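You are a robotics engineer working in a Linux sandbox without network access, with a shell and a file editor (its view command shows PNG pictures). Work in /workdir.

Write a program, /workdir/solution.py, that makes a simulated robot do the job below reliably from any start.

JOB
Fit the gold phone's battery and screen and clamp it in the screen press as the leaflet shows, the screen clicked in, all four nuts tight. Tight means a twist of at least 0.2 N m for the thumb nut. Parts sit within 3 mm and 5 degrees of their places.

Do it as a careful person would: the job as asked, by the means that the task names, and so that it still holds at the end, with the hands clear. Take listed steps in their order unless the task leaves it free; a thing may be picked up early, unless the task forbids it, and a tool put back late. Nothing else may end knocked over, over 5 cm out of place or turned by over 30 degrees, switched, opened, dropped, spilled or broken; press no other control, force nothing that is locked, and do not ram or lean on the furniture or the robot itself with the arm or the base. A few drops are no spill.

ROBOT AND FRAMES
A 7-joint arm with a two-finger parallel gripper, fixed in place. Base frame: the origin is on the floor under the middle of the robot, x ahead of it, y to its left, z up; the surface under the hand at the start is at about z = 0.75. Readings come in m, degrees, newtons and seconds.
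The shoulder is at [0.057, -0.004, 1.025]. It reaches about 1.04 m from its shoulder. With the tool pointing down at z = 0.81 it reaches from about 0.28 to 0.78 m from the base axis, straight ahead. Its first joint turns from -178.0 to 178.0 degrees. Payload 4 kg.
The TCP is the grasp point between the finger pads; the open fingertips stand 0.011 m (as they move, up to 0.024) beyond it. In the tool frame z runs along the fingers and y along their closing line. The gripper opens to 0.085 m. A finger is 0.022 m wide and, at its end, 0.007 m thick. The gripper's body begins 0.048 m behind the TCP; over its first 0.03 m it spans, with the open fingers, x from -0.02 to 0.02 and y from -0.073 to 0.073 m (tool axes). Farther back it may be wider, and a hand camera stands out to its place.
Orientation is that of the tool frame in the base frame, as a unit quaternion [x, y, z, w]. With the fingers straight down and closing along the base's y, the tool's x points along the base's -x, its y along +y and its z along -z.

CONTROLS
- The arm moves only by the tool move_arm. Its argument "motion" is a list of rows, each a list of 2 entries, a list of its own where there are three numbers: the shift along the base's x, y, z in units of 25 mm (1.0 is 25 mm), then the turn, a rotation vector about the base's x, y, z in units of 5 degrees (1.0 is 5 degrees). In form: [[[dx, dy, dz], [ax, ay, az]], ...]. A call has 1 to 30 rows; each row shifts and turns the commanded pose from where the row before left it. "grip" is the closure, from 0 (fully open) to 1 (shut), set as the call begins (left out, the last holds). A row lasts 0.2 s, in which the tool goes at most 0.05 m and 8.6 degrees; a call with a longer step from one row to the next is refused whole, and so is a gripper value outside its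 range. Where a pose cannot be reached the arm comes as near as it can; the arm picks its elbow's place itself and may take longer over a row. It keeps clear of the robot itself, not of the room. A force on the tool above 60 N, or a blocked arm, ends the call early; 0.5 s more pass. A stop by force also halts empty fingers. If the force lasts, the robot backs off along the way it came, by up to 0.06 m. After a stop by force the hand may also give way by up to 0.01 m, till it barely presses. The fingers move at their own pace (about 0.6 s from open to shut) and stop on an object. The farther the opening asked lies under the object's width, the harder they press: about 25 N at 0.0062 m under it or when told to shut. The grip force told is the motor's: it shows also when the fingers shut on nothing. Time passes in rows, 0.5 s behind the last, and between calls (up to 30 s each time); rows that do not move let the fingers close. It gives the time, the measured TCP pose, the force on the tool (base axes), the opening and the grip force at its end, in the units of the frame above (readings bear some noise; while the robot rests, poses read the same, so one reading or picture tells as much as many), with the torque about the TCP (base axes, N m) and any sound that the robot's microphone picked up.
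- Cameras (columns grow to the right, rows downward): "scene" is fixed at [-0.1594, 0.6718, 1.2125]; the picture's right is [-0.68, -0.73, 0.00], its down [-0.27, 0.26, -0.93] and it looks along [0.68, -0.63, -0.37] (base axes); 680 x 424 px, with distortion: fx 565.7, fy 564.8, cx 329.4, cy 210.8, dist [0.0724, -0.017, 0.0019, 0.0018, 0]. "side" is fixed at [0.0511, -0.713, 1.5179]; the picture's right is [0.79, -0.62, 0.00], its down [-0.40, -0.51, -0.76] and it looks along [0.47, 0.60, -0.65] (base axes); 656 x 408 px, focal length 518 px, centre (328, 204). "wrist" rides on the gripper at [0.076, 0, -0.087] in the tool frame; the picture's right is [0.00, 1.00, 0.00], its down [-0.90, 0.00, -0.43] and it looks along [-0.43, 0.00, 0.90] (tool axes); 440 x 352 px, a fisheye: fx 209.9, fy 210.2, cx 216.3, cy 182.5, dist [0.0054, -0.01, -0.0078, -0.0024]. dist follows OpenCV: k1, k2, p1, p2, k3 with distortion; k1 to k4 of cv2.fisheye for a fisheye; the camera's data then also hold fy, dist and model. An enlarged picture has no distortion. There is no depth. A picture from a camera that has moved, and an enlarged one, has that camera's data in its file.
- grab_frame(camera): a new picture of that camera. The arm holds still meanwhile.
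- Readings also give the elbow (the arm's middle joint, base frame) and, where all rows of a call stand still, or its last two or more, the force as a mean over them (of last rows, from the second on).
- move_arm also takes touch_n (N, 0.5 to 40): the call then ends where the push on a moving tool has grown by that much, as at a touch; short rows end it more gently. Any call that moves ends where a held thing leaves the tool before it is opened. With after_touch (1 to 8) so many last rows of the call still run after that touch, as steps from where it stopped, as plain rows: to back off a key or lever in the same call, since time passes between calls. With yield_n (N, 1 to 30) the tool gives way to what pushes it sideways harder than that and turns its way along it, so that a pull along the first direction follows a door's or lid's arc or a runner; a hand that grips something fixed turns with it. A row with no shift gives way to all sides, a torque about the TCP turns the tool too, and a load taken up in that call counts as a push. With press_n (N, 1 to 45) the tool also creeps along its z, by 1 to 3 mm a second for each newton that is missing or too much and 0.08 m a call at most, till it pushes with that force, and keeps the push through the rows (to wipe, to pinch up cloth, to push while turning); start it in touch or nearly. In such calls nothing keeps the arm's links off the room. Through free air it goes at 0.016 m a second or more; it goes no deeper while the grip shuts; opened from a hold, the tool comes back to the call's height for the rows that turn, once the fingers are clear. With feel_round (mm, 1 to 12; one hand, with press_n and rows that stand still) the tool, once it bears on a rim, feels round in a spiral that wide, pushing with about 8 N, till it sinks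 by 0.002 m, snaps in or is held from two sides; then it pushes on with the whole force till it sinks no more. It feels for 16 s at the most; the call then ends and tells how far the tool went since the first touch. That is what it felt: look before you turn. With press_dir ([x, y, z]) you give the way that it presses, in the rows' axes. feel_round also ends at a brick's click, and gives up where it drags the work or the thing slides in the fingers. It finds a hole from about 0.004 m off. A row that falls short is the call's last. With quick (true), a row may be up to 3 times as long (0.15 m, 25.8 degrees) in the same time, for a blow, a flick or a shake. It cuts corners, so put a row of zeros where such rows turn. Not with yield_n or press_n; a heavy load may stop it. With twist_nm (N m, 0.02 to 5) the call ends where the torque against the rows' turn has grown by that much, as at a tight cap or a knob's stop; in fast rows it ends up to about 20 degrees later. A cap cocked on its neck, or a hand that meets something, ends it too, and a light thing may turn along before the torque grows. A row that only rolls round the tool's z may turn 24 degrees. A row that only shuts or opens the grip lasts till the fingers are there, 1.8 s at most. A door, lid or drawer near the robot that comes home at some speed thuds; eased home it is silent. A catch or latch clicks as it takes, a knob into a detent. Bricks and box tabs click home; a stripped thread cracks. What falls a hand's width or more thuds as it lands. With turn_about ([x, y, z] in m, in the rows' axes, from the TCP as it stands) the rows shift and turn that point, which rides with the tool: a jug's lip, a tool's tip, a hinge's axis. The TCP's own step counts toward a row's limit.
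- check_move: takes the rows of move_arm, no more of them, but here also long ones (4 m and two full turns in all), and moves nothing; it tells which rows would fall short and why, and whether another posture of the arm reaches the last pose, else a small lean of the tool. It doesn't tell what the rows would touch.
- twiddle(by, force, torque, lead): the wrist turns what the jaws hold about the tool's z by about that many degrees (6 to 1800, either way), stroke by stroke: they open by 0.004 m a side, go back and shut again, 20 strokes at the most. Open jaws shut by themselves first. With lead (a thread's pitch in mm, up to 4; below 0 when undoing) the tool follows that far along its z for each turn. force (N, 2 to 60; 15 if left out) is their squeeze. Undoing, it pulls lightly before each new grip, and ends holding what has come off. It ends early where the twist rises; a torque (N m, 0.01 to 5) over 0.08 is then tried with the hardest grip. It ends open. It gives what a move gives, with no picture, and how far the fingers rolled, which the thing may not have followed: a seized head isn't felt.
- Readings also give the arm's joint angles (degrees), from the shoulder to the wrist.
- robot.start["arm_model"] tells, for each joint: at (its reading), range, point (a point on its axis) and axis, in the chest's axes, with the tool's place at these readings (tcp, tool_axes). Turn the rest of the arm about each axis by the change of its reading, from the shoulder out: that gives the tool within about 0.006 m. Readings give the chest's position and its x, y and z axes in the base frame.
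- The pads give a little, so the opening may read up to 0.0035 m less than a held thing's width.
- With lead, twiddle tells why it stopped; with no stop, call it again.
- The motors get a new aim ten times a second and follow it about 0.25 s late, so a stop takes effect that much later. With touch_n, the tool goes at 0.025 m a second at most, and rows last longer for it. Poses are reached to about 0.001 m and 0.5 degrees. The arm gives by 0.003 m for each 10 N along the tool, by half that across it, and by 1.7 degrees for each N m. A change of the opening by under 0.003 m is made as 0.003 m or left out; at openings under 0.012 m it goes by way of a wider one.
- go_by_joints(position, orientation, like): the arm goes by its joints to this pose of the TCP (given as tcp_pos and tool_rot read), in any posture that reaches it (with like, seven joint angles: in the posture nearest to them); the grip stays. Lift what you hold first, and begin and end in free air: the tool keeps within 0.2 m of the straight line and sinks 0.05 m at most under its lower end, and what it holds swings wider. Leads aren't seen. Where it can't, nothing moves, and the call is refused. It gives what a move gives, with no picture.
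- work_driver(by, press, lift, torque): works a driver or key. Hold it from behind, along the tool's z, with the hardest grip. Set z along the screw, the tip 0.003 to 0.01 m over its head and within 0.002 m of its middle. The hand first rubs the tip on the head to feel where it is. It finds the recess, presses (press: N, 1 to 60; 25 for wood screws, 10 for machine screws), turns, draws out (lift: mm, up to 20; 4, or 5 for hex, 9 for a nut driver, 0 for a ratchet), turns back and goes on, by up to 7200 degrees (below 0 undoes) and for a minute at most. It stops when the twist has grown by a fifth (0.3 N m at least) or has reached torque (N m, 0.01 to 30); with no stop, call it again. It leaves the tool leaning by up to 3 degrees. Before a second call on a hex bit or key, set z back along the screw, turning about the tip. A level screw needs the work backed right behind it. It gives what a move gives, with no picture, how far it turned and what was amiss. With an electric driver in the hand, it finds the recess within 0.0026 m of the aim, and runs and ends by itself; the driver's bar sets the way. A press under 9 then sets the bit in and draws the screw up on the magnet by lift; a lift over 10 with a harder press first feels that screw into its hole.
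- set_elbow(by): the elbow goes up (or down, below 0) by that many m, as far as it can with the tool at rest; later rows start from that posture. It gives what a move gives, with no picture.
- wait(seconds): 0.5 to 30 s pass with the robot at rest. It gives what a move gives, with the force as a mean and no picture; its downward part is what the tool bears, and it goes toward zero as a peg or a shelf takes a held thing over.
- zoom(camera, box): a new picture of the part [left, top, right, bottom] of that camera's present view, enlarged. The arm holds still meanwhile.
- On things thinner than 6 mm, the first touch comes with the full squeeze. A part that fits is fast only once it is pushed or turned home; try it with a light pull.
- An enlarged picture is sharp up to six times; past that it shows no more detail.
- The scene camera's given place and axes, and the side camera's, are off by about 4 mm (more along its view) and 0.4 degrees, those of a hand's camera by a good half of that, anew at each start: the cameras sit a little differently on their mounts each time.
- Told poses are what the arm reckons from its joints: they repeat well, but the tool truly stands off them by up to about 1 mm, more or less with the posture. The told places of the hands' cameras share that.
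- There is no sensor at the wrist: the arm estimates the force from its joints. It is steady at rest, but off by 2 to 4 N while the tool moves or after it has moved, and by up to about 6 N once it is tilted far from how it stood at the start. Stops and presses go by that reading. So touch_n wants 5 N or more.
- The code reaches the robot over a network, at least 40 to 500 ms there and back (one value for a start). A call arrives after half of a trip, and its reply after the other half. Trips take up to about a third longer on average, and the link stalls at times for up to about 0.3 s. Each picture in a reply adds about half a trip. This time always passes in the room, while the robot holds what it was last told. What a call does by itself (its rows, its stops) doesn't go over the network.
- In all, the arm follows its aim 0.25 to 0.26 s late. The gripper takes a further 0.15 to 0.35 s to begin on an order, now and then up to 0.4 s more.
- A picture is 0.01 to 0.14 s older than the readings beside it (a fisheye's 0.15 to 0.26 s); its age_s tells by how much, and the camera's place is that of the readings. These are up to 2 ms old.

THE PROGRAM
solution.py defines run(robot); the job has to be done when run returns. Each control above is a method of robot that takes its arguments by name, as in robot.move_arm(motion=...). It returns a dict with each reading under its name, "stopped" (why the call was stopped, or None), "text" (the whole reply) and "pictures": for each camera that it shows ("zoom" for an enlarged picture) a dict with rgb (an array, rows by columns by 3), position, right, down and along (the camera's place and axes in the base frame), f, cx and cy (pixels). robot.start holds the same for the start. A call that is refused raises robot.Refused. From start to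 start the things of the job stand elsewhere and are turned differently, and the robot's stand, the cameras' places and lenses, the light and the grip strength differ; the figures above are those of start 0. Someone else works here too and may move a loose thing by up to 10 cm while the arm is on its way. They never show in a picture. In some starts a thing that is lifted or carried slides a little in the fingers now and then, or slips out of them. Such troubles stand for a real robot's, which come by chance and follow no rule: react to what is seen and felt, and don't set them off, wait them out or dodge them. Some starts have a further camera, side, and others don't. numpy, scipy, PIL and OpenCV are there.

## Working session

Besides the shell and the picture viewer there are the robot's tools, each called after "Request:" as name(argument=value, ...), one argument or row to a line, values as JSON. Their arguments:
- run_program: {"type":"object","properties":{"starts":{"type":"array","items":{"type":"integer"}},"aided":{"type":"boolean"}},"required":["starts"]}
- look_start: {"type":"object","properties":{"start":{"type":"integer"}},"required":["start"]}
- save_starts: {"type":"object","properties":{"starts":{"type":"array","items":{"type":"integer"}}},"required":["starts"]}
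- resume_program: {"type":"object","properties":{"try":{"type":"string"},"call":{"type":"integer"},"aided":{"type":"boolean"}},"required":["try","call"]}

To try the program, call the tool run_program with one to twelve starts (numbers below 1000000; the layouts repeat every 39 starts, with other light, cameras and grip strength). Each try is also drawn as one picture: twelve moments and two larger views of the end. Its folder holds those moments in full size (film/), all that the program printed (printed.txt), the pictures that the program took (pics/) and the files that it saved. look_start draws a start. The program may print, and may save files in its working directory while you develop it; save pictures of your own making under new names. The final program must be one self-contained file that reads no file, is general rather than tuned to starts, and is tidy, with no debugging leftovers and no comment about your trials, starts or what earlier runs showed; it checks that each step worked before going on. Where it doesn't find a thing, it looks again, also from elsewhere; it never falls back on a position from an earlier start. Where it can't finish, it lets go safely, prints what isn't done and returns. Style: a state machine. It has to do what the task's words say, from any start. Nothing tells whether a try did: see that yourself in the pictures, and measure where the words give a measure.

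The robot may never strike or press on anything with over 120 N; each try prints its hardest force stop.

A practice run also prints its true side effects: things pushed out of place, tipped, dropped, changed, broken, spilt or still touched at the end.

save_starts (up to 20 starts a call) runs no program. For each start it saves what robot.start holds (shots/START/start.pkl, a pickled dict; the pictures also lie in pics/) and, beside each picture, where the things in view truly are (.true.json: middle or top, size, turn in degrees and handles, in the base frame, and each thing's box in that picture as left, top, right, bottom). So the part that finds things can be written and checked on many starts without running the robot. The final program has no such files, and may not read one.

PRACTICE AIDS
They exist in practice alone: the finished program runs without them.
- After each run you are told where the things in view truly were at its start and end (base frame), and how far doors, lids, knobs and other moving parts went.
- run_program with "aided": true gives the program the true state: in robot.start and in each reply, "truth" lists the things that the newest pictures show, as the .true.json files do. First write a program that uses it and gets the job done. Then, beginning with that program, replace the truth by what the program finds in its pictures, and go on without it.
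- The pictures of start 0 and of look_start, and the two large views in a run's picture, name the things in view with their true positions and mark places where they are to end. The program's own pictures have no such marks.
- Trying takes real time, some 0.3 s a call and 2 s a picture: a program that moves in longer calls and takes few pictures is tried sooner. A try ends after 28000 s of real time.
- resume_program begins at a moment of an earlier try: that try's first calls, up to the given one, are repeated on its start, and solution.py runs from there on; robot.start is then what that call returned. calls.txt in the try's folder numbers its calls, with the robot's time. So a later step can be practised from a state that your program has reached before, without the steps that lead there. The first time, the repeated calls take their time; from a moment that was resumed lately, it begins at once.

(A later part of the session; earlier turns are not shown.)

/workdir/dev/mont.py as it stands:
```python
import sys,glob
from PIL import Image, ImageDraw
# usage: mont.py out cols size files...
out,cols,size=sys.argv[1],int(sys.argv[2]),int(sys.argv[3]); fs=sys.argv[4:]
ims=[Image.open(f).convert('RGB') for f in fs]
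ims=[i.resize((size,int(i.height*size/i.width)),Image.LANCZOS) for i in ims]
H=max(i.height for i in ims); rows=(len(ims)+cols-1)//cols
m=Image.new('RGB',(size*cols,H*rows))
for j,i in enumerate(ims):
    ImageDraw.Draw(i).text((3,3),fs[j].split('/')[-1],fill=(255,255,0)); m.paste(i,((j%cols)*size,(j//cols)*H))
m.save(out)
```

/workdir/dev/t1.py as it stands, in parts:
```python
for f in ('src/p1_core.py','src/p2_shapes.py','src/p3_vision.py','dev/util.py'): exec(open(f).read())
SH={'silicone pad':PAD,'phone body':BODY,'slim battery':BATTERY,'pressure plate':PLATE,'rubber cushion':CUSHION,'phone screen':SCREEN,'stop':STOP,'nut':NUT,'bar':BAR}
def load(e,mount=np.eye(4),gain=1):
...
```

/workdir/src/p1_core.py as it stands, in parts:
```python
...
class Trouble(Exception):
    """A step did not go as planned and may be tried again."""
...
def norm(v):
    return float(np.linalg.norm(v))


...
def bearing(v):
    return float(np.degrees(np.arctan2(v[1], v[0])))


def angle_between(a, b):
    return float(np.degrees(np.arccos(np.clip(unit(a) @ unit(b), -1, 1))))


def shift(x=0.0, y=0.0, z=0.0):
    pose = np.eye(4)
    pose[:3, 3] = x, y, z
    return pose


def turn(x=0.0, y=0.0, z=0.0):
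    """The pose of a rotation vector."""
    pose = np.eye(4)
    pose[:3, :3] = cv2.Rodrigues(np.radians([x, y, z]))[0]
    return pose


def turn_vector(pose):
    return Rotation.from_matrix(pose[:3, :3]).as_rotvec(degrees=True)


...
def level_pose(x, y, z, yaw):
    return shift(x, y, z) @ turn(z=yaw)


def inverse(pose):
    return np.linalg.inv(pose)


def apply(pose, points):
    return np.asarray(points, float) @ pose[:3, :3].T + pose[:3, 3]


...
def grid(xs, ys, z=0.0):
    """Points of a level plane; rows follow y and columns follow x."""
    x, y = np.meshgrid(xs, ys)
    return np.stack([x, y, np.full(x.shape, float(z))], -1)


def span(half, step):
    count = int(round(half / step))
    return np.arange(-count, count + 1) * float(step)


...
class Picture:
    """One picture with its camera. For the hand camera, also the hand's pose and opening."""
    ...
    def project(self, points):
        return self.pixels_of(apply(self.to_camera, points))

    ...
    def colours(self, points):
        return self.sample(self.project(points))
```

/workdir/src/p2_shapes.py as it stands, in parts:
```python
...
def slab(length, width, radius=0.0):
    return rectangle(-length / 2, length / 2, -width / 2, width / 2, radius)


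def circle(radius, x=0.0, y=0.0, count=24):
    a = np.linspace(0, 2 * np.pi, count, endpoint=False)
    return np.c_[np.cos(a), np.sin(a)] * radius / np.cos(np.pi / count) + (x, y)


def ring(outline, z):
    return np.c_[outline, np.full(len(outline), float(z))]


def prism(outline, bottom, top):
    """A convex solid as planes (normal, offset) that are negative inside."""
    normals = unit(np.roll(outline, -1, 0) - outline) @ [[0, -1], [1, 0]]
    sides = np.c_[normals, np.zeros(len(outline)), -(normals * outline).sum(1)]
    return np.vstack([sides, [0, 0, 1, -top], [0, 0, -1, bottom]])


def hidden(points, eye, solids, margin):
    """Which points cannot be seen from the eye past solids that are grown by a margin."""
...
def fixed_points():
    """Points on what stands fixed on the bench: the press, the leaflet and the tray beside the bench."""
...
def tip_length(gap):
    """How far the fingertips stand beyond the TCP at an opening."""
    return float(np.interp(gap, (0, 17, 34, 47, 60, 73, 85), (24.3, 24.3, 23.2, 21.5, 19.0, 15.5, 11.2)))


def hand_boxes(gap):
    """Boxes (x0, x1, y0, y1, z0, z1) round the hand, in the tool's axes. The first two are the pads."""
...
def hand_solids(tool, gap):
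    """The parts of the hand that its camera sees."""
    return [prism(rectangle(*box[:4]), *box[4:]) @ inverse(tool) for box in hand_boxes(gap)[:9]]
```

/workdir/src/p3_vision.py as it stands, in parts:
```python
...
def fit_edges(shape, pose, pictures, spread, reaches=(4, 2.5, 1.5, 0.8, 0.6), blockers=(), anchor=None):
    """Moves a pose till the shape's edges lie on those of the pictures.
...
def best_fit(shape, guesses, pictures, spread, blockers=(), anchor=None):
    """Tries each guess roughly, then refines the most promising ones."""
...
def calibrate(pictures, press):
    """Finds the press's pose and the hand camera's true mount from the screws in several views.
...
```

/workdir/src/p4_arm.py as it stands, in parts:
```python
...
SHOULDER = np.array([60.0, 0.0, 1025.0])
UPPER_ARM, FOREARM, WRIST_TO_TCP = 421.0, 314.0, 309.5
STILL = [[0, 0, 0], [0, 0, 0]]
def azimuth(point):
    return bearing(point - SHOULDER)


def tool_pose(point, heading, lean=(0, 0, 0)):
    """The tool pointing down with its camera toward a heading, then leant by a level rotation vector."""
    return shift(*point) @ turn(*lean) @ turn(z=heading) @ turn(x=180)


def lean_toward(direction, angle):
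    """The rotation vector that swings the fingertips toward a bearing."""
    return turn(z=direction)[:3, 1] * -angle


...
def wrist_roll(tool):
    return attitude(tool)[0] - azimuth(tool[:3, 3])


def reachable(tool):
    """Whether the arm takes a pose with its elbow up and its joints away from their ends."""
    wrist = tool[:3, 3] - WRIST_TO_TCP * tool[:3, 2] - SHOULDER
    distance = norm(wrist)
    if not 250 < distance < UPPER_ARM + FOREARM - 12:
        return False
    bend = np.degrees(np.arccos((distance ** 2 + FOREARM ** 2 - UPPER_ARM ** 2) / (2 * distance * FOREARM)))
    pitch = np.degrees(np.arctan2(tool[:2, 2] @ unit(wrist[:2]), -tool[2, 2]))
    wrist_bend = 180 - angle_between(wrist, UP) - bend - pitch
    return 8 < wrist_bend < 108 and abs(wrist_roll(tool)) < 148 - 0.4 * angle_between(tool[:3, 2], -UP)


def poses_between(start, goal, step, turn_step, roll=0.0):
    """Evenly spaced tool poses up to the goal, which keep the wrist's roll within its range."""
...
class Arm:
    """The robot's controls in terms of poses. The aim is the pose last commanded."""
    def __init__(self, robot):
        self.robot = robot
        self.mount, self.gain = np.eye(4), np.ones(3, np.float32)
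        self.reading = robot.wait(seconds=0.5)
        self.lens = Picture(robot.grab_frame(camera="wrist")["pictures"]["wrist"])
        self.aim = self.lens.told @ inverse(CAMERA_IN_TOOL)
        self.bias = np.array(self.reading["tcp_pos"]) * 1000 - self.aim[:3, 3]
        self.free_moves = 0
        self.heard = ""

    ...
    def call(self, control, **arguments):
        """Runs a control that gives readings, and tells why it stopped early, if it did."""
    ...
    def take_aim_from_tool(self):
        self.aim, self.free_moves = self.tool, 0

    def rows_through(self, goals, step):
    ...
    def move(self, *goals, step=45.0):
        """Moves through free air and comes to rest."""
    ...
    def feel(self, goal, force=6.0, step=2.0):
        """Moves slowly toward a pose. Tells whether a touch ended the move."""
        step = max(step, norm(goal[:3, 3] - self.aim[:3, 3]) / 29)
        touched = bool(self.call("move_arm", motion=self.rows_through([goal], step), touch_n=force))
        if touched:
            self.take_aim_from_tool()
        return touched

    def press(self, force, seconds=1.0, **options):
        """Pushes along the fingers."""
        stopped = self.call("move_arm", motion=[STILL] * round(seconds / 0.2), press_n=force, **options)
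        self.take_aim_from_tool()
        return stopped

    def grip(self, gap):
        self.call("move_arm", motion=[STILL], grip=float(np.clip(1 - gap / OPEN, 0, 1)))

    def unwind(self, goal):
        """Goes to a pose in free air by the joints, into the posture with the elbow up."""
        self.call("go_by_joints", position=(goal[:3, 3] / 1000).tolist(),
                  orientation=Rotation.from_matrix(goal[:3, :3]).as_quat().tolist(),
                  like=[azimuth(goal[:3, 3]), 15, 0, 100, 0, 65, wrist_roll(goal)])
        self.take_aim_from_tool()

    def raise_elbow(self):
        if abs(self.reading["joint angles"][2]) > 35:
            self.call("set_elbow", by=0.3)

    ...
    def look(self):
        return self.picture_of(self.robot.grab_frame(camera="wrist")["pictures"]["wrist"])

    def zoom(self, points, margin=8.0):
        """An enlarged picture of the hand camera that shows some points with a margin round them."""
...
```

```bash
cd /workdir && cat > src/p5_plan.py <<'EOF'


# ---------------------------------------------------------------- planning

TRAVEL_FLOOR = MAT_Z + 36.0
FREE_SPACE = 25.0
STANDOFF = 42.0


class Thing:
    """A part, loose on the bench or fitted."""

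    def __init__(self, shape, pose):
        self.shape, self.pose = shape, pose

    @property
    def middle(self):
        return apply(self.pose, self.shape.middle)

    @property
    def corners(self):
        return apply(self.pose, self.shape.corners)

    @property
    def solids(self):
        return [planes @ inverse(self.pose) for planes in self.shape.solids]


class Bench:
    """Where the press and the parts are believed to be."""

    def __init__(self, press):
        self.press = press
        self.fixed = apply(press, fixed_points())
        self.loose, self.fitted = [], []

    def others(self, thing):
        return [other for other in self.loose + self.fitted if other is not thing]

    def obstacles(self, without=None):
        return np.vstack([self.fixed, *(apply(t.pose, t.shape.surface) for t in self.others(without))])

    def blockers(self, thing):
        """The solids that may stand between a camera and a thing."""
        studs = [prism(circle(3.2, x, y, 8), 0, STUD_HEIGHT) for x, y in STUDS]
        near = [other for other in self.others(thing) if norm(other.middle - thing.middle) < 150]
        return ([planes @ inverse(self.press) for planes in (LEAFLET, *studs)]
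                + [planes for other in near for planes in other.solids])


def box_of(shape):
    return np.c_[shape.corners.min(0), shape.corners.max(0)].reshape(1, 6)


def lowest(pose, boxes):
    """The height of the lowest corner of some boxes."""
    return float((boxes.reshape(-1, 3, 2) * pose[2, :3, None]).min(2).sum(1).min() + pose[2, 3])


def points_near(points, centre, radius):
    return points[np.linalg.norm(points - centre, axis=1) < radius]


def clearance(pose, boxes, points):
    """The distance from some boxes to the nearest of some points, up to FREE_SPACE."""
    local = apply(inverse(pose), points)
    low, high = boxes[:, 0::2], boxes[:, 1::2]
    near = local[((local > low.min(0) - FREE_SPACE) & (local < high.max(0) + FREE_SPACE)).all(1), None]
    outside = np.maximum(np.maximum(low - near, near - high), 0)
    return float(np.linalg.norm(outside, axis=-1).min(initial=FREE_SPACE))


def raised(pose, height):
    return shift(z=height) @ pose


def backed(tool, distance=STANDOFF):
    return tool @ shift(z=-distance)


def plan_route(bench, start, goal, gap, held=None, in_tool=None):
    """Corner poses of a way on which the hand, and what it holds, keeps off everything."""
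    points, hand = bench.obstacles(held), hand_boxes(gap)

    def room(tool):
        bodies = [(tool, hand)] + ([(tool @ in_tool, box_of(held.shape))] if held else [])
        return min(min(clearance(pose, boxes, points), lowest(pose, boxes) - TRAVEL_FLOOR + FREE_SPACE)
                   for pose, boxes in bodies)

    def ways():
        yield [goal]
        for detour, rise in itertools.product((0, 80, 160, 260), (0, 25, 50, 80, 120)):
            level = max(start[2, 3], goal[2, 3]) + rise
            first, last = (raised(pose, level - pose[2, 3]) for pose in (start, goal))
            aside = shift(*bench.press[:3, 1] * detour)
            if detour:
                yield [aside @ first, aside @ last, goal]
            yield [first, *([aside @ first, aside @ last] if detour else []), last, goal]

    ends = [(pose, room(pose) - 1.5) for pose in (start, goal)]

    def passable(tool):
        away = [norm(tool[:2, 3] - pose[:2, 3]) + norm(turn_vector(tool @ inverse(pose))) for pose, _ in ends]
        needed = min(12.0, *(there + distance / 5 for (_, there), distance in zip(ends, away)))
        return room(tool) >= needed and norm(wrist_of(tool)) < UPPER_ARM + FOREARM - 2

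    for way in ways():
        if all(passable(tool) for a, b in zip([start] + way, way) for tool in poses_between(a, b, 12, 8)):
            return way
    raise Trouble("there is no free way for the hand")


def camera_at(eye, heading, lean=(0, 0, 0)):
    """The tool pose that brings the hand camera to a point."""
    return tool_pose(eye, heading, lean) @ shift(*-CAMERA_IN_TOOL[:3, 3])


def plan_views(bench, thing, roll_now, offset=0.0):
    """Two tool poses from which the hand camera sees a thing closely, from well apart."""
    target, outward = thing.middle, azimuth(thing.middle)
    points, blockers = bench.obstacles(), bench.blockers(thing)
    outline = apply(thing.pose, ring(slab(*thing.shape.size[:2] + 6), thing.shape.height))
    outline = np.vstack([outline, (outline + np.roll(outline, 1, 0)) / 2, target + UP * thing.shape.height / 2])
    options = []
    for around, far, roll, lean in itertools.product(range(0, 360, 45), (0, 35, 70), (0, -45, 45, -90, 90), (0, 15, 30)):
        sight = (turn(z=outward + around + offset) @ turn(y=23))[:3, 2]
        tool = camera_at(target + sight * (140 + 0.6 * thing.shape.radius + far), outward + roll,
                         lean_toward(outward, lean))
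        off_axis = angle_between((tool @ CAMERA_IN_TOOL)[:3, 2], -sight)
        if off_axis < 42 - thing.shape.radius / 10 and reachable(tool):
            options.append((far + lean * 2 + abs(roll - roll_now) / 4 + off_axis / 4, sight, tool))
    chosen = []
    for _ in range(2):
        best = (np.inf, None, None)
        for cost, sight, tool in sorted(options, key=lambda option: option[0]):
            if cost >= best[0]:
                break
            if all(angle_between(sight, other) > 35 for _, other, _ in chosen):
                cost += 300 * hidden(outline, apply(tool, CAMERA_IN_TOOL[:3, 3]),
                                     blockers + hand_solids(tool, OPEN), 0.0).mean()
                if cost < best[0] and clearance(tool, hand_boxes(OPEN), points) > 14:
                    best = (cost, sight, tool)
        if best[1] is None:
            raise Trouble("a part cannot be seen closely")
        chosen.append(best)
    return [tool for _, _, tool in chosen]
EOF
python - <<'EOF'
import re
s=open('/workdir/src/p4_arm.py').read()
s=s.replace('''def reachable(tool):
    """Whether the arm takes a pose with its elbow up and its joints away from their ends."""
    wrist = tool[:3, 3] - WRIST_TO_TCP * tool[:3, 2] - SHOULDER
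''','''def wrist_of(tool):
    """The wrist's place as seen from the shoulder."""
    return tool[:3, 3] - WRIST_TO_TCP * tool[:3, 2] - SHOULDER


def reachable(tool):
    """Whether the arm takes a pose with its elbow up and its joints away from their ends."""
    wrist = wrist_of(tool)
''')
open('/workdir/src/p4_arm.py','w').write(s)
EOF
cat > dev/spy.py <<'EOF'

# ---- dev only
import pickle, time, sys, traceback
np.set_printoptions(precision=2, suppress=True, linewidth=200)
LOG = []
def say(*a):
    with open('log.txt', 'a') as f: print(*a, file=f)
def pp(pose, frame=None):
    if frame is not None: pose = inverse(frame) @ pose
    e = Rotation.from_matrix(pose[:3, :3]).as_euler('xyz', degrees=True)
    return '(%.1f %.1f %.1f|%.1f %.1f %.1f)' % (*pose[:3, 3], *e)
class Spy:
    def __init__(s, robot): s.r = robot; s.start = robot.start; s.Refused = robot.Refused; s.n = 0; s.frame = None; s.bias = 0
    def __getattr__(s, name):
        def f(**k):
            s.n += 1
            try: r = getattr(s.r, name)(**k)
            except s.Refused as e:
                say(f'#{s.n} {name} REFUSED {e}'); raise
            for p in r.get('pictures', {}).values(): p['n'] = s.n
            with open('replies.pkl', 'ab') as o:
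                pickle.dump((name, k, {**r, 'pictures': {c: {a: b for a, b in p.items() if a != 'rgb'} for c, p in r.get('pictures', {}).items()}}), o)
            a = {x: (len(y) if x == 'motion' else np.round(y, 2).tolist() if not isinstance(y, str) else y) for x, y in k.items() if x not in ('position', 'orientation', 'like')}
            t = f'#{s.n} {name} ' + ' '.join(f'{x}={y}' for x, y in a.items())
            if 'tcp_pos' in r:
                tool = shift(*np.array(r['tcp_pos']) * 1000 - s.bias); tool[:3, :3] = Rotation.from_quat(r['tool_rot']).as_matrix()
                extra = [x for x in r['text'].split('\n') if not x.startswith(('clock', 'tcp_pos', 'tool_rot', 'wrist_', 'finger_gap', 'gripper_force', 'joint', 'elbow', 'chest'))]
                t += f" t{r['clock']} {pp(tool @ turn(x=180), s.frame)} F{r['wrist_force']} Tz{r['wrist_torque'][2]} g{r['finger_gap']*1000:.1f}/{r['gripper_force']} q3={r['joint angles'][2]:.0f} q7={r['joint angles'][6]:.0f} {'STOP:' + str(r['stopped']) if r['stopped'] else ''} {extra or ''}"
            say(t)
            return r
        return f
_pi = Picture.__init__
def _pinit(self, data, *a, **k):
    _pi(self, data, *a, **k); self.n = data.get('n'); self.meta = {x: y for x, y in data.items() if x != 'rgb'}
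Picture.__init__ = _pinit
def shape_name(sh): return [k for k, v in globals().items() if v is sh and k.isupper()][0]
def keep(tag, shape, fit, pics, arm, blockers=(), **k):
    with open('fits.pkl', 'ab') as o:
        pickle.dump(dict(tag=tag, shape=shape_name(shape), pose=fit.pose, support=fit.support, in_view=fit.in_view, pics=[(p.meta, p.gap) for p in pics], mount=arm.mount, gain=arm.gain, blockers=list(blockers), press=arm.robot.frame, **k), o)
EOF
cat > dev/m1.py <<'EOF'
NAMES={'silicone pad':PAD,'phone body':BODY,'slim battery':BATTERY,'pressure plate':PLATE,'rubber cushion':CUSHION,'phone screen':SCREEN,'corner stop':STOP,'thumb nut':NUT,'clamp bar':BAR}
class X: pass
def begin(robot):
    x=X(); x.robot=robot=Spy(robot); x.arm=arm=Arm(robot); robot.bias=arm.bias
    if STATE:
        S=pickle.loads(bytes.fromhex(STATE)); arm.mount,arm.gain=S['mount'],S['gain']; x.bench=Bench(S['press']); robot.frame=S['press']
        x.bench.loose=[Thing(globals()[n],p) for n,p in S['loose']]; x.bench.fitted=[Thing(globals()[n],p) for n,p in S['fitted']]
        return x
    T=robot.start['truth']; g={t['name']:np.array(t['centre'])*1000 for t in T}
    P=level_pose(*g['silicone pad'][:2],764,bearing(g['slim battery']-g['silicone pad']))@level_pose(78,-210,0,90)
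    arm.unwind(tool_pose((450,0,1060),0,lean_toward(0,22))); arm.move(arm.aim)
    w=arm.look(); arm.gain=np.float32(128/np.median(w.colours(apply(P,grid(span(60,3),span(60,3)+150,-14))).reshape(-1,3),0))
    az=azimuth(P[:3,3]); pics=[]
    for roll,ld,la,off in [(100,0,0,40),(90,0,25,0),(0,90,25,0),(-90,90,25,0),(-100,0,0,40),(-90,-90,25,80)]:
        t=camera_at(P[:3,3]+UP*230,az+roll,lean_toward(az+ld,la))@shift(off); arm.move(t); pics.append(arm.zoom(apply(P,SCREWS),18))
    arm.mount,P,n=calibrate(pics,P); say('cal',pp(arm.mount),pp(P),n); robot.frame=P
    x.bench=Bench(P)
    for t in T:
        sh=NAMES[t['name']]; x.bench.loose.append(Thing(sh,level_pose(*np.array(t['centre'])*1000-sh.middle,t['yaw']+(90 if sh is BAR else 180))))
    return x
def end(x):
    b=x.bench; open('state.hex','w').write(pickle.dumps(dict(mount=x.arm.mount,gain=x.arm.gain,press=b.press,loose=[(shape_name(t.shape),t.pose) for t in b.loose],fitted=[(shape_name(t.shape),t.pose) for t in b.fitted])).hex())
def go(x,goal,held=None,in_tool=None): x.arm.move(*plan_route(x.bench,x.arm.aim,goal,x.arm.gap,held,in_tool))
def measure(x,th,tag,yaws=(0,),spread=(10,10,3,1,1,10)):
    arm=x.arm; arm.grip(OPEN); arm.raise_elbow(); pics=[]
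    for v in plan_views(x.bench,th,wrist_roll(arm.aim)): go(x,v); pics.append(arm.zoom(th.corners))
    bl=x.bench.blockers(th)
    f=best_fit(th.shape,[th.pose@turn(z=y) for y in yaws],pics,spread,bl); keep(tag,th.shape,f,pics,arm,bl)
    say(tag,shape_name(th.shape),pp(f.pose,x.bench.press),'%.2f %.2f'%(f.support,f.in_view)); return f.pose
def szoom(x,pt,half,cam='scene'):
    if not hasattr(x,cam): setattr(x,cam,Picture(x.robot.grab_frame(camera=cam)['pictures'][cam]))
    K=getattr(x,cam); u,v=K.project(pt); h=half/norm(pt-K.eye)*K.focal[0]
    x.robot.zoom(camera=cam,box=[int(u-h*1.6),int(v-h),int(u+h*1.6),int(v+h)])
def pick(x,th,target,point,across,width,squeeze=0):
    arm=x.arm
    Gs=[tool_pose(point,across+s)@shift(z=-tip_length(width)) for s in (90,-90)]
    G=min(Gs,key=lambda G:abs(wrist_roll(th.pose@G))+(500 if abs(wrist_roll(target@G))>140 else 0))
    arm.grip(width+14); go(x,backed(th.pose@G)); arm.move(th.pose@G,step=12); arm.grip(squeeze and width-squeeze)
    in_tool=inverse(arm.tool)@th.pose; say('expected',pp(G@in_tool))
    def see(tag):
        p=arm.zoom(apply(arm.tool@in_tool,th.shape.corners)); f=fit_edges(th.shape,p.tool@in_tool,[p],(3,3,3,3,3,3)); keep(tag,th.shape,f,[p],arm,expected=p.tool@in_tool)
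        say(tag,pp(G@inverse(p.tool)@f.pose),'%.2f %.2f'%(f.support,f.in_view))
        f=fit_edges(th.shape,p.tool@in_tool,[p],(3,3,.02,.02,.02,3)); say(tag,pp(G@inverse(p.tool)@f.pose),'%.2f %.2f'%(f.support,f.in_view))
        return inverse(p.tool)@f.pose
    arm.move(raised(arm.aim,45),step=15)
    hover=raised(target@G,x.bench.press[2,3]+(60 if th.shape is not STOP else 30)-target[2,3]); go(x,hover,th,in_tool)
    m=see('held'); it=inverse(G); it[0,3]=m[0,3]; it[2,3]=in_tool[2,3]
    x.bench.loose.remove(th); x.bench.fitted.append(th); th.pose=target
    say('seat tool',pp(target@inverse(it)@turn(x=180),x.bench.press))
    return target@inverse(it)
EOF
cat > dev/m1a.py <<'EOF'
def run(robot):
    x=begin(robot); arm=x.arm; b=x.bench; P=b.press
    for i,(sx,sy) in enumerate(SIGNS):
        th=[t for t in b.loose if t.shape is STOP][0]
        th.pose=measure(x,th,'loose',range(0,360,90))
        yaw=bearing((-sx,-sy))-45; target=P@level_pose(*PEGS[i],0,yaw)@shift(8,8,0)
        seat=pick(x,th,target,*(((-8,0,6),90) if sx*sy>0 else ((0,-8,6),0)),28)
        if i==2: seat=shift(1.0,0,0)@seat
        if i==3: seat=shift(0,2.0,0)@seat
        arm.move(raised(seat,11),step=10); arm.feel(raised(seat,-1.5),6,1.0); arm.call('wait',seconds=.5)
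        if i==3: arm.press(20,1.0,feel_round=3)
        arm.press(12,1.0); arm.press(28,1.0)
        szoom(x,target[:3,3]+UP*10,30)
        arm.call('move_arm',motion=arm.rows_through([raised(arm.aim,8)],4)+[STILL]*2)
        arm.call('move_arm',motion=arm.rows_through([raised(arm.aim,2)],4)+[STILL]*2)
        arm.grip(38); arm.take_aim_from_tool(); arm.move(raised(arm.aim,55))
        measure(x,th,'fitted')
    end(x)
EOF
cat > dev/mk.sh <<'EOF'
#!/bin/bash
# usage: mk.sh script [state.hex]
cd /workdir; (cat src/p[1-5]*.py dev/spy.py; echo "STATE='$( [ -n "$2" ] && cat $2)'"; cat dev/m1.py $1) > solution.py; python -m py_compile solution.py
EOF
chmod +x dev/mk.sh; dev/mk.sh dev/m1a.py
```

```text
(no output)
```

Request:
run_program(
  starts=[0],
  aided=true,
)

```text
start 0: the program ran to its end; ended at 183 s after 127 calls; force stops 0; side effects: none; picture: runs/009_start0/film.png
truly, at the start (base frame, m): corner stop middle [0.489, 0.321, 0.765], turned 130.0 degrees; corner stop middle [0.417, -0.015, 0.762], turned 16.0 degrees; corner stop middle [0.683, 0.056, 0.762], turned -142.0 degrees; corner stop middle [0.475, 0.016, 0.762], turned -90.0 degrees; silicone pad middle [0.506, 0.185, 0.763], turned -90.0 degrees; phone body middle [0.594, 0.185, 0.765], turned -90.0 degrees; slim battery middle [0.676, 0.185, 0.763], turned -90.0 degrees; rubber cushion middle [0.522, -0.23, 0.764], turned -90.0 degrees; pressure plate middle [0.61, -0.23, 0.765], turned -90.0 degrees; clamp bar middle [0.406, -0.353, 0.759], turned -134.0 degrees; clamp bar middle [0.712, -0.385, 0.758], turned -129.0 degrees; phone screen middle [0.436, -0.23, 0.762], turned -90.0 degrees; thumb nut middle [0.579, 0.341, 0.758], turned -51.0 degrees; thumb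 nut middle [0.476, -0.074, 0.758], turned 59.0 degrees; thumb nut middle [0.379, 0.318, 0.758], turned 15.0 degrees; thumb nut middle [0.65, 0.256, 0.761], turned 176.0 degrees
truly, at the end (base frame, m): corner stop middle [0.611, 0.035, 0.776], turned 180.0 degrees; corner stop middle [0.611, -0.084, 0.776], turned 91.0 degrees; corner stop middle [0.556, 0.035, 0.776], turned -90.0 degrees; corner stop middle [0.556, -0.084, 0.776], turned 0.0 degrees; silicone pad middle [0.506, 0.185, 0.763], turned -90.0 degrees; phone body middle [0.594, 0.185, 0.765], turned -90.0 degrees; slim battery middle [0.676, 0.185, 0.763], turned -90.0 degrees; rubber cushion middle [0.522, -0.23, 0.764], turned -90.0 degrees; pressure plate middle [0.61, -0.23, 0.765], turned -90.0 degrees; clamp bar middle [0.406, -0.353, 0.759], turned -134.0 degrees; clamp bar middle [0.712, -0.385, 0.758], turned -129.0 degrees; phone screen middle [0.436, -0.23, 0.762], turned -90.0 degrees; thumb nut middle [0.579, 0.341, 0.758], turned -51.0 degrees; thumb nut middle [0.476, -0.074, 0.758], turned 59.0 degrees; thumb nut middle [0.379, 0.318, 0.758], turned 15.0 degrees; thumb nut middle [0.65, 0.256, 0.761], turned 176.0 degrees
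```

```bash
cd /workdir; cat runs/009_start0/printed.txt; grep -v -E "zoom|grab" runs/009_start0/log.txt | grep -E -B1 "press_n|touch_n|^[a-z]|wait|go_by" | grep -v "^--" | cut -c1-330 | head -90
```

```text
#1 wait seconds=0.5 t1.1 (456.9 53.7 1036.9|-0.0 0.0 180.0) F[0.2, -0.1, 0.0] Tz-0.01 g85.1/0.1 q3=-64 q7=149  ['mean force: [0.19, -0.11, -0.04]']
#3 go_by_joints  t9.4 (450.2 0.2 1060.2|-0.1 -22.0 -0.1) F[-0.7, -1.1, -0.3] Tz-0.17 g85.1/0.0 q3=-14 q7=1  
#16 move_arm motion=6 t28.0 (582.6 -65.7 917.0|-0.1 -25.0 -92.4) F[-1.7, 0.1, 0.9] Tz-0.16 g85.1/0.2 q3=31 q7=-96  
cal (-0.1 -1.5 -0.1|0.2 -0.2 -0.2) (583.9 -25.4 764.2|0.0 0.0 90.1) 20
#21 move_arm motion=7 t34.5 (416.8 161.7 54.7|-0.1 -0.0 -98.3) F[0.0, -1.5, 1.2] Tz-0.19 g85.1/0.0 q3=-4 q7=-58  
loose STOP (346.3 94.6 -10.6|0.0 0.1 40.0) 0.96 1.00
#26 move_arm motion=1 grip=1.0 t42.1 (351.4 89.1 19.4|0.0 0.1 -50.1) F[-1.2, -0.6, 1.6] Tz-0.15 g28.0/24.6 q3=-16 q7=-9  ['mean force: [-1.18, -0.67, 1.71]']
expected (-0.4 -0.6 -0.4|-0.1 0.1 0.1)
#28 move_arm motion=8 t46.2 (67.0 -28.1 59.3|0.2 0.1 -0.1) F[-0.3, -1.0, 0.3] Tz-0.17 g28.0/24.9 q3=-32 q7=65  
held (0.1 -0.4 -0.9|0.0 -0.0 -0.2) 0.98 0.66
held (0.1 -0.8 -0.4|-0.1 0.1 0.0) 0.97 0.64
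seat tool (66.7 -27.5 30.0|-0.0 0.0 0.0)
#30 move_arm motion=3 t47.6 (67.3 -27.5 40.8|0.1 -0.2 -0.1) F[-1.7, -0.4, 0.3] Tz-0.13 g28.0/24.5 q3=-31 q7=64  
#31 move_arm motion=13 touch_n=6 t49.5 (66.9 -27.8 38.9|0.0 -0.3 -0.2) F[-1.4, -1.8, 1.2] Tz-0.13 g28.0/24.3 q3=-31 q7=64 STOP:stopped in row 6: the force on the tool changed by as much as was asked; the commanded pose now lies on the row's line, as far along as the tool got ["stopped in row 6: the force on the tool changed by a
#32 wait seconds=0.5 t50.6 (67.0 -27.9 39.1|0.0 -0.3 -0.2) F[-1.4, -1.8, 1.0] Tz-0.13 g28.0/25.3 q3=-31 q7=64  ['mean force: [-1.48, -1.86, 1.05]']
#33 move_arm motion=5 press_n=12 t52.2 (67.0 -27.9 38.9|-0.2 -0.2 -0.2) F[-5.1, -2.3, 11.1] Tz-0.15 g28.0/24.7 q3=-31 q7=64  ['mean force: [-4.78, -2.22, 10.17]']
#34 move_arm motion=5 press_n=28 t53.8 (66.8 -27.5 28.1|-0.1 -0.1 -0.1) F[-8.2, -2.4, 21.1] Tz-0.14 g28.0/24.9 q3=-30 q7=64  ['mean force: [-7.19, -2.24, 17.35]']
#44 move_arm motion=15 t66.3 (15.5 2.5 66.8|0.2 -0.0 -86.5) F[-1.6, -1.1, 0.6] Tz-0.22 g85.1/0.0 q3=-10 q7=-2  
fitted STOP (59.4 -27.7 0.4|-0.2 0.1 89.8) 0.95 1.00
#49 move_arm motion=7 t71.7 (4.9 263.0 52.3|-0.0 0.3 -47.6) F[-0.7, -0.6, 0.2] Tz-0.19 g85.1/0.0 q3=-21 q7=24  
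loose STOP (10.1 166.9 -14.2|0.2 -0.2 -74.5) 0.96 1.00
#54 move_arm motion=1 grip=1.0 t78.1 (7.4 175.2 15.7|0.5 -0.1 -74.7) F[-1.3, -1.3, -0.3] Tz-0.06 g28.0/24.7 q3=-11 q7=4  ['mean force: [-1.38, -1.27, -0.12]']
expected (0.7 0.2 -0.3|-0.2 -0.1 0.2)
#56 move_arm motion=15 t83.5 (-67.9 -27.0 59.5|-0.2 0.0 -0.1) F[-1.8, -0.8, 1.1] Tz-0.28 g28.0/25.1 q3=-32 q7=79  
held (0.6 0.1 -3.7|0.1 2.1 0.2) 1.00 0.83
held (2.4 0.2 -0.3|-0.2 -0.1 0.3) 0.77 0.80
seat tool (-69.9 -27.5 29.9|-0.0 0.0 0.0)
#58 move_arm motion=3 t84.9 (-68.9 -27.3 41.6|-0.2 -0.1 -0.1) F[-1.2, 0.1, 3.9] Tz-0.19 g28.0/24.9 q3=-31 q7=79  
#59 move_arm motion=13 touch_n=6 t86.5 (-68.8 -27.1 41.2|-0.2 -0.2 0.0) F[-0.7, -0.9, 1.5] Tz-0.2 g28.0/24.7 q3=-31 q7=79 STOP:stopped in row 5: the force on the tool changed by as much as was asked; the commanded pose now lies on the row's line, as far along as the tool got ["stopped in row 5: the force on the tool changed by a
#60 wait seconds=0.5 t87.7 (-68.9 -27.1 41.1|-0.2 -0.4 0.1) F[-1.0, 1.0, 1.8] Tz-0.19 g28.0/24.4 q3=-31 q7=79  ['mean force: [-0.95, 0.51, 1.63]']
#61 move_arm motion=5 press_n=12 t89.2 (-69.1 -27.4 33.7|-0.3 -0.6 0.1) F[-4.5, 0.5, 9.0] Tz-0.08 g28.0/25.0 q3=-31 q7=79  ['mean force: [-2.79, 0.91, 4.97]']
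#62 move_arm motion=5 press_n=28 t90.9 (-69.5 -27.2 33.1|-0.4 -0.4 0.1) F[-11.1, 1.4, 27.5] Tz-0.07 g28.0/25.0 q3=-31 q7=79  ['mean force: [-9.94, 1.04, 24.11]']
#71 move_arm motion=7 t101.6 (-152.6 -2.0 65.5|0.2 -0.1 -53.8) F[-0.8, -0.3, 0.8] Tz-0.17 g85.1/0.0 q3=-18 q7=43  
fitted STOP (-59.8 -27.2 0.2|0.2 -0.2 0.6) 0.96 1.00
#76 move_arm motion=15 t109.2 (70.7 -45.7 51.6|0.1 -0.1 -129.9) F[-0.8, 1.3, 0.0] Tz-0.11 g85.1/0.1 q3=1 q7=-44  
loose STOP (80.3 -99.4 -14.1|0.0 0.0 127.8) 0.98 1.00
#81 move_arm motion=1 grip=1.0 t118.0 (85.6 -105.6 15.8|-0.3 -0.0 -52.3) F[-0.3, 0.0, 3.4] Tz-0.2 g28.0/24.4 q3=-17 q7=22  ['mean force: [-0.29, -0.1, 2.27]']
expected (0.2 0.4 -0.3|-0.2 0.0 0.0)
#83 move_arm motion=10 t122.2 (67.0 28.1 59.2|0.2 -0.1 -0.1) F[-1.1, 0.7, 0.8] Tz-0.17 g28.0/24.5 q3=-30 q7=63  
held (0.1 0.1 -0.0|-0.2 -0.1 0.1) 1.00 0.62
held (0.2 0.1 -0.3|-0.2 0.0 0.1) 1.00 0.62
seat tool (67.7 27.5 29.9|-0.0 0.0 0.0)
#85 move_arm motion=3 t123.7 (67.5 26.1 40.5|-0.2 -0.1 -0.1) F[-1.3, -1.3, 1.8] Tz-0.09 g28.0/25.1 q3=-29 q7=62  
#86 move_arm motion=13 touch_n=6 t125.5 (67.5 26.8 38.8|-0.2 -0.1 -0.2) F[-1.8, 1.5, 2.7] Tz-0.14 g28.0/25.0 q3=-29 q7=62 STOP:stopped in row 6: the force on the tool changed by as much as was asked; the commanded pose now lies on the row's line, as far along as the tool got ["stopped in row 6: the force on the tool changed by a
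#87 wait seconds=0.5 t126.5 (67.4 26.5 39.1|-0.4 -0.1 -0.2) F[-1.6, 1.2, 2.6] Tz-0.13 g28.0/24.9 q3=-29 q7=62  ['mean force: [-1.71, 1.29, 2.59]']
#88 move_arm motion=5 press_n=12 t128.2 (67.5 26.9 38.4|-0.2 -0.0 -0.2) F[-4.5, 0.8, 11.8] Tz-0.11 g28.0/24.4 q3=-29 q7=62  ['mean force: [-4.04, 0.89, 10.34]']
#89 move_arm motion=5 press_n=28 t129.8 (67.7 27.6 27.6|0.2 0.0 -0.2) F[-9.8, -1.9, 24.1] Tz-0.14 g28.0/25.3 q3=-28 q7=62  ['mean force: [-7.54, -1.1, 18.59]']
#98 move_arm motion=15 t141.9 (-5.0 99.2 66.2|0.2 -0.1 -86.1) F[-1.4, -0.2, 1.9] Tz-0.22 g85.1/0.1 q3=-8 q7=2  
fitted STOP (59.6 27.3 0.6|-1.1 -0.0 179.9) 0.85 1.00
#103 move_arm motion=7 t146.3 (27.2 205.2 52.3|-0.3 0.1 -42.9) F[-1.4, 0.7, -0.9] Tz-0.16 g85.1/0.0 q3=-19 q7=27  
loose STOP (41.1 107.8 -13.9|0.0 -0.1 -179.7) 0.97 1.00
#108 move_arm motion=1 grip=1.0 t153.3 (41.5 116.0 15.4|-0.3 -0.1 -89.6) F[-0.6, 0.5, 0.7] Tz-0.21 g28.0/25.2 q3=-5 q7=-8  ['mean force: [-0.52, 0.49, 0.7]']
expected (0.3 0.1 0.3|-0.1 0.3 -0.1)
#110 move_arm motion=17 t159.0 (-67.2 27.3 59.7|-0.0 0.0 -0.2) F[-0.8, 0.1, 0.1] Tz-0.15 g28.0/25.0 q3=-28 q7=80  
held (0.2 -0.2 0.4|-0.0 0.3 -0.1) 1.00 0.80
held (0.2 -0.2 0.3|-0.1 0.3 -0.0) 1.00 0.79
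seat tool (-67.3 27.5 29.3|-0.0 0.0 0.0)
#112 move_arm motion=3 t160.4 (-65.2 27.3 40.1|-0.0 0.0 0.3) F[-1.0, 0.1, 0.7] Tz-0.17 g28.0/25.0 q3=-28 q7=79  
#113 move_arm motion=13 touch_n=6 t162.2 (-66.4 27.0 38.4|-0.0 0.0 0.3) F[-2.4, -0.8, 2.2] Tz-0.17 g28.0/24.4 q3=-28 q7=79 STOP:stopped in row 6: the force on the tool changed by as much as was asked; the commanded pose now lies on the row's line, as far along as the tool got ["stopped in row 6: the force on the tool changed by 
#114 wait seconds=0.5 t163.2 (-66.0 27.6 38.6|-0.0 0.0 0.3) F[-2.3, -1.0, 2.9] Tz-0.12 g28.0/25.1 q3=-28 q7=79  ['mean force: [-2.23, -0.91, 2.51]']
#115 move_arm motion=5 press_n=20 feel_round=3 t167.9 (-67.3 28.3 29.4|-0.2 -0.3 0.3) F[-1.2, 0.1, 1.1] Tz-0.13 g28.0/25.0 q3=-27 q7=79 STOP:stopped in row 5: it sank and bears again, or is held from two sides; the commanded pose is now the measured one ['mean force: [-3.22, -1.38, 9.46]', 'the tool went since the first touch: [
#116 move_arm motion=5 press_n=12 t169.5 (-67.2 28.2 29.4|-0.2 -0.2 0.3) F[-4.8, 0.7, 12.1] Tz-0.13 g28.0/24.7 q3=-27 q7=79  ['mean force: [-4.41, 0.64, 10.51]']
#117 move_arm motion=5 press_n=28 t171.1 (-67.4 27.8 27.1|-0.2 -0.2 0.3) F[-8.7, 1.0, 25.8] Tz-0.11 g28.0/25.2 q3=-27 q7=79  ['mean force: [-8.37, 1.04, 24.1]']
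#126 move_arm motion=7 t182.5 (-152.6 54.8 66.1|0.3 -0.1 -54.9) F[-1.6, 0.7, -0.1] Tz-0.17 g85.1/0.0 q3=-15 q7=46  
fitted STOP (-58.9 27.4 1.0|0.3 0.1 -89.8) 0.97 1.00
```

```bash
cd /workdir && grep -E "^#(35|36|37|38|63|64|65|115|119|120) " runs/009_start0/log.txt | cut -c1-500; sed -i "s/'elbow', 'chest'))\]/'elbow', 'chest', 'mean force', 'stopped in'))]/; s/str(r\['stopped'\]) if/str(r['stopped']).split('; the comm')[0].replace('the force on the tool changed by as much as was asked', 'TOUCH') if/" dev/spy.py
cat > dev/m1b.py <<'EOF'
def run(robot):
    x=begin(robot); arm=x.arm; b=x.bench; P=b.press
    for sh,z,off,w,tip,across in [(PAD,0,(0,0),58,1.2,90),(BODY,5,(0,0),58,1.5,90),(BATTERY,7,(-8,7),68,1.5,0),(SCREEN,11,(0,0),55,0,90)]:
        th=[t for t in b.loose if t.shape is sh][0]
        th.pose=level_pose(*th.pose[:2,3],761,bearing(th.pose[:3,0]))
        th.pose=measure(x,th,'loose',spread=(10,10,.01,.01,.01,10))
        target=P@level_pose(*off,z,0)
        seat=pick(x,th,target,(0,0,tip),across,w)
        arm.move(raised(seat,28-z),step=10); arm.feel(raised(seat,-3),6,1.5); arm.call('wait',seconds=.5)
        szoom(x,target[:3,3]+UP*10,45); szoom(x,target[:3,3]+UP*10,45,'side')
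        arm.grip(w+8); arm.take_aim_from_tool(); arm.move(raised(arm.aim,60))
        measure(x,th,'fitted',spread=(5,5,3,3,3,5))
    end(x)
EOF
dev/mk.sh dev/m1b.py runs/009_start0/state.hex
```

```text
#35 grab_frame camera=scene
#36 zoom camera=scene box=[272, 211, 322, 242]
#37 move_arm motion=5 t55.8 (66.8 -27.5 28.1|0.0 -0.2 -0.2) F[-3.6, -2.0, 8.0] Tz-0.14 g28.0/25.0 q3=-30 q7=64  ['mean force: [-3.55, -2.05, 8.04]']
#38 move_arm motion=3 t57.0 (66.8 -27.5 28.1|0.0 -0.2 -0.2) F[-2.4, -1.8, 4.6] Tz-0.14 g28.0/24.4 q3=-30 q7=64  ['mean force: [-2.33, -1.88, 4.59]']
#63 zoom camera=scene box=[318, 196, 364, 225]
#64 move_arm motion=5 t92.6 (-69.4 -27.2 33.1|-0.4 -0.2 0.3) F[-6.9, 1.0, 15.8] Tz-0.11 g28.0/24.8 q3=-31 q7=79  ['mean force: [-6.89, 0.94, 15.77]']
#65 move_arm motion=3 t93.9 (-69.4 -27.2 33.1|-0.4 -0.2 0.3) F[-5.7, 1.0, 12.4] Tz-0.1 g28.0/24.9 q3=-31 q7=79  ['mean force: [-5.69, 0.95, 12.4]']
#115 move_arm motion=5 press_n=20 feel_round=3 t167.9 (-67.3 28.3 29.4|-0.2 -0.3 0.3) F[-1.2, 0.1, 1.1] Tz-0.13 g28.0/25.0 q3=-27 q7=79 STOP:stopped in row 5: it sank and bears again, or is held from two sides; the commanded pose is now the measured one ['mean force: [-3.22, -1.38, 9.46]', 'the tool went since the first touch: [-0.0013, -0.0008, -0.0086]', 'stopped in row 5: it sank and bears again, or is held from two sides; the commanded pose is now the measured one']
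#119 move_arm motion=5 t172.9 (-67.4 28.0 27.1|-0.2 -0.2 0.3) F[-4.2, 0.3, 12.9] Tz-0.14 g28.0/24.3 q3=-27 q7=79  ['mean force: [-4.28, 0.35, 12.99]']
#120 move_arm motion=3 t174.1 (-67.4 27.9 27.1|-0.2 -0.2 0.3) F[-3.0, 0.2, 9.2] Tz-0.13 g28.0/24.9 q3=-27 q7=79  ['mean force: [-3.09, 0.25, 9.18]']
```

Request:
resume_program(
  try="009_start0",
  call=127,
  aided=true,
)

```text
start 0: the program crashed; ended at 236 s after 39 calls; force stops 0; side effects: none; picture: runs/010_start0/film.png
truly, at the start (base frame, m): corner stop middle [0.489, 0.321, 0.765], turned 130.0 degrees; corner stop middle [0.417, -0.015, 0.762], turned 16.0 degrees; corner stop middle [0.683, 0.056, 0.762], turned -142.0 degrees; corner stop middle [0.475, 0.016, 0.762], turned -90.0 degrees; silicone pad middle [0.506, 0.185, 0.763], turned -90.0 degrees; phone body middle [0.594, 0.185, 0.765], turned -90.0 degrees; slim battery middle [0.676, 0.185, 0.763], turned -90.0 degrees; rubber cushion middle [0.522, -0.23, 0.764], turned -90.0 degrees; pressure plate middle [0.61, -0.23, 0.765], turned -90.0 degrees; clamp bar middle [0.406, -0.353, 0.759], turned -134.0 degrees; clamp bar middle [0.712, -0.385, 0.758], turned -129.0 degrees; phone screen middle [0.436, -0.23, 0.762], turned -90.0 degrees; thumb nut middle [0.579, 0.341, 0.758], turned -51.0 degrees; thumb nut middle [0.476, -0.074, 0.758], turned 59.0 degrees; thumb nut middle [0.379, 0.318, 0.758], turned 15.0 degrees; thumb nut middle [0.65, 0.256, 0.761], turned 176.0 degrees
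truly, at the end (base frame, m): corner stop middle [0.611, 0.035, 0.776], turned -178.0 degrees; corner stop middle [0.611, -0.084, 0.776], turned 88.0 degrees; corner stop middle [0.556, 0.035, 0.776], turned -90.0 degrees; corner stop middle [0.556, -0.084, 0.776], turned 0.0 degrees; silicone pad middle [0.584, -0.025, 0.766], turned -90.0 degrees; phone body middle [0.592, 0.142, 0.765], turned -89.0 degrees; slim battery middle [0.676, 0.185, 0.763], turned -90.0 degrees; rubber cushion middle [0.522, -0.23, 0.764], turned -90.0 degrees; pressure plate middle [0.61, -0.23, 0.765], turned -90.0 degrees; clamp bar middle [0.406, -0.353, 0.759], turned -134.0 degrees; clamp bar middle [0.712, -0.385, 0.758], turned -129.0 degrees; phone screen middle [0.436, -0.23, 0.762], turned -90.0 degrees; thumb nut middle [0.579, 0.341, 0.758], turned -51.0 degrees; thumb nut middle [0.476, -0.074, 0.758], turned 59.0 degrees; thumb nut middle [0.379, 0.318, 0.758], turned 15.0 degrees; thumb nut middle [0.65, 0.256, 0.761], turned 176.0 degrees
Traceback (most recent call last):
  File "solution.py", line 1022, in run
    seat=pick(x,th,target,(0,0,tip),across,w)
  File "solution.py", line 1010, in pick
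    hover=raised(target@G,x.bench.press[2,3]+(60 if th.shape is not STOP else 30)-target[2,3]); go(x,hover,th,in_tool)
                                                                                                ~~^^^^^^^^^^^^^^^^^^^^
  File "solution.py", line 987, in go
    def go(x,goal,held=None,in_tool=None): x.arm.move(*plan_route(x.bench,x.arm.aim,goal,x.arm.gap,held,in_tool))
                                           ~~~~~~~~~~^^^^^^^^^^^^^^^^^^^^^^^^^^^^^^^^^^^^^^^^^^^^^^^^^^^^^^^^^^^^
  File "solution.py", line 725, in move
    raise Trouble(f"a move was stopped: {stopped}")
<run_path>.Trouble: a move was stopped: stopped in row 5: the held thing left the tool; the commanded pose is now the measured one
```

```bash
cd /workdir; grep -v -E "zoom|grab" runs/010_start0/log.txt | cut -c1-250; rm -f pics/a.png; python dev/mont.py pics/a.png 4 440 runs/010_start0/pics/*zoom.png
```

```text
#1 wait seconds=0.5 t183.8 (529.3 -177.1 829.8|0.3 -0.1 35.3) F[-1.6, 0.7, -0.1] Tz-0.18 g85.1/0.0 q3=-15 q7=46  
#3 move_arm motion=1 grip=0.0 t184.7 (-151.9 54.1 65.9|0.3 -0.1 -54.8) F[-1.6, 0.7, -0.1] Tz-0.17 g85.1/0.0 q3=-15 q7=46  
#4 move_arm motion=9 t187.2 (205.5 80.9 77.1|-0.2 0.4 -22.5) F[-0.9, -1.1, 0.6] Tz-0.14 g85.1/0.0 q3=-22 q7=30  
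#6 move_arm motion=7 t189.4 (116.4 119.9 77.5|0.1 -0.2 -67.6) F[-2.5, 0.8, -0.4] Tz-0.29 g85.1/0.0 q3=-10 q7=3  
loose PAD (210.2 77.3 -3.2|-0.0 0.0 -0.2) 0.77 1.00
#8 move_arm motion=1 grip=0.15 t190.9 (116.6 119.8 77.4|0.1 -0.2 -67.5) F[-2.5, 1.0, -0.3] Tz-0.28 g72.5/0.1 q3=-10 q7=3  
#9 move_arm motion=10 t193.5 (210.0 77.2 59.4|-0.1 0.1 -0.1) F[-1.8, 0.3, -1.1] Tz-0.14 g72.5/0.1 q3=-27 q7=47  
#10 move_arm motion=5 t195.1 (209.0 76.8 17.0|-0.1 0.1 -0.1) F[-1.5, 1.3, 1.3] Tz-0.22 g72.5/0.1 q3=-24 q7=45  
#11 move_arm motion=1 grip=1.0 t196.8 (209.2 76.7 17.3|-0.1 0.1 -0.1) F[-0.6, -0.6, 1.1] Tz-0.24 g58.0/24.4 q3=-24 q7=45  
expected (1.0 0.6 0.1|0.1 -0.1 -0.0)
#12 move_arm motion=5 t198.4 (210.1 76.8 62.0|-0.1 0.1 -0.1) F[-1.9, 0.3, -1.3] Tz-0.17 g58.0/24.6 q3=-27 q7=47  
#13 move_arm motion=8 t200.7 (-0.7 -0.8 80.7|0.0 -0.2 -0.1) F[-1.8, 0.3, -0.6] Tz-0.23 g58.0/24.9 q3=-29 q7=74  
held (0.9 -0.1 0.6|0.0 -0.2 0.2) 0.98 0.77
held (0.8 -0.1 0.1|0.1 -0.1 0.1) 0.91 0.79
seat tool (-0.8 0.0 20.5|-0.0 0.0 0.0)
#15 move_arm motion=5 t202.5 (-0.5 -0.6 48.7|0.0 -0.2 -0.1) F[-0.9, 0.4, -0.3] Tz-0.25 g58.0/25.0 q3=-28 q7=73  
#16 move_arm motion=21 touch_n=6 t207.4 (-1.2 -0.7 20.5|-0.1 -0.1 -0.1) F[-1.5, 0.5, 2.4] Tz-0.16 g58.0/24.9 q3=-27 q7=72 STOP:stopped in row 21: TOUCH 
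#17 wait seconds=0.5 t208.5 (-1.2 -0.7 20.5|-0.1 -0.1 -0.1) F[-1.3, 0.5, 2.3] Tz-0.17 g58.0/24.9 q3=-27 q7=72  
#22 move_arm motion=1 grip=0.22 t210.3 (-1.3 -0.8 20.6|-0.1 -0.1 -0.1) F[-1.0, 0.4, 1.8] Tz-0.13 g66.1/0.0 q3=-27 q7=72  
#23 move_arm motion=3 t211.5 (-0.9 -0.3 80.3|-0.1 -0.1 -0.1) F[0.5, -0.5, 0.5] Tz-0.1 g66.1/0.0 q3=-29 q7=74  
#24 move_arm motion=1 grip=0.0 t212.9 (-0.8 -0.4 80.2|-0.1 -0.1 -0.1) F[0.5, -0.5, 0.6] Tz-0.09 g85.1/0.1 q3=-29 q7=74  
#25 move_arm motion=2 t214.2 (-5.6 -0.5 80.0|-0.1 -0.1 -2.8) F[-0.5, 0.0, -0.1] Tz-0.23 g85.1/0.0 q3=-28 q7=72  
#27 move_arm motion=7 t216.4 (-103.1 9.2 80.3|0.2 -0.1 -47.6) F[-1.4, 1.0, 0.6] Tz-0.16 g85.1/0.0 q3=-17 q7=46  
fitted PAD (0.3 -0.3 0.8|-3.0 -0.3 -0.1) 0.87 0.78
#29 move_arm motion=1 grip=0.0 t217.4 (-102.8 8.6 79.8|0.2 -0.1 -47.6) F[-2.3, -0.4, -0.1] Tz-0.21 g85.1/0.1 q3=-17 q7=46  
#30 move_arm motion=8 t219.8 (205.2 -7.7 78.0|-0.0 0.0 -25.9) F[-1.0, -0.9, 0.3] Tz-0.12 g85.1/0.1 q3=-21 q7=33  
#32 move_arm motion=13 t223.2 (177.1 35.2 77.8|0.1 0.1 -115.8) F[0.1, 0.0, 0.6] Tz-0.11 g85.1/0.0 q3=3 q7=-41  
loose BODY (209.8 -10.6 -3.2|-0.0 -0.0 0.3) 0.50 1.00
#34 move_arm motion=1 grip=0.15 t224.9 (177.2 35.1 77.8|0.1 0.1 -115.7) F[0.1, 0.0, 0.7] Tz-0.11 g72.0/0.2 q3=3 q7=-41  
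#35 move_arm motion=16 t228.8 (209.9 -10.3 60.1|0.1 -0.1 0.3) F[-1.9, 0.7, 1.3] Tz-0.17 g72.0/0.0 q3=-27 q7=54  
#36 move_arm motion=5 t230.3 (210.3 -9.8 18.1|0.2 -0.0 0.3) F[-2.3, 0.2, 0.8] Tz-0.26 g72.0/0.2 q3=-26 q7=53  
#37 move_arm motion=1 grip=1.0 t232.1 (210.3 -9.9 18.6|0.1 -0.1 0.1) F[-2.5, 1.1, 1.2] Tz-0.24 g58.0/24.8 q3=-26 q7=53  
expected (-0.6 -0.7 -0.9|-0.1 0.1 0.2)
#38 move_arm motion=5 t233.7 (210.6 -9.8 62.6|0.1 -0.1 0.1) F[-0.9, 0.4, -0.9] Tz-0.25 g58.0/24.7 q3=-27 q7=54  
#39 move_arm motion=8 t235.5 (85.4 -3.2 81.4|0.1 -0.1 0.3) F[-1.0, -0.8, 0.9] Tz-0.17 g0.0/2.2 q3=-28 q7=66 STOP:stopped in row 5: the held thing left the tool 
```

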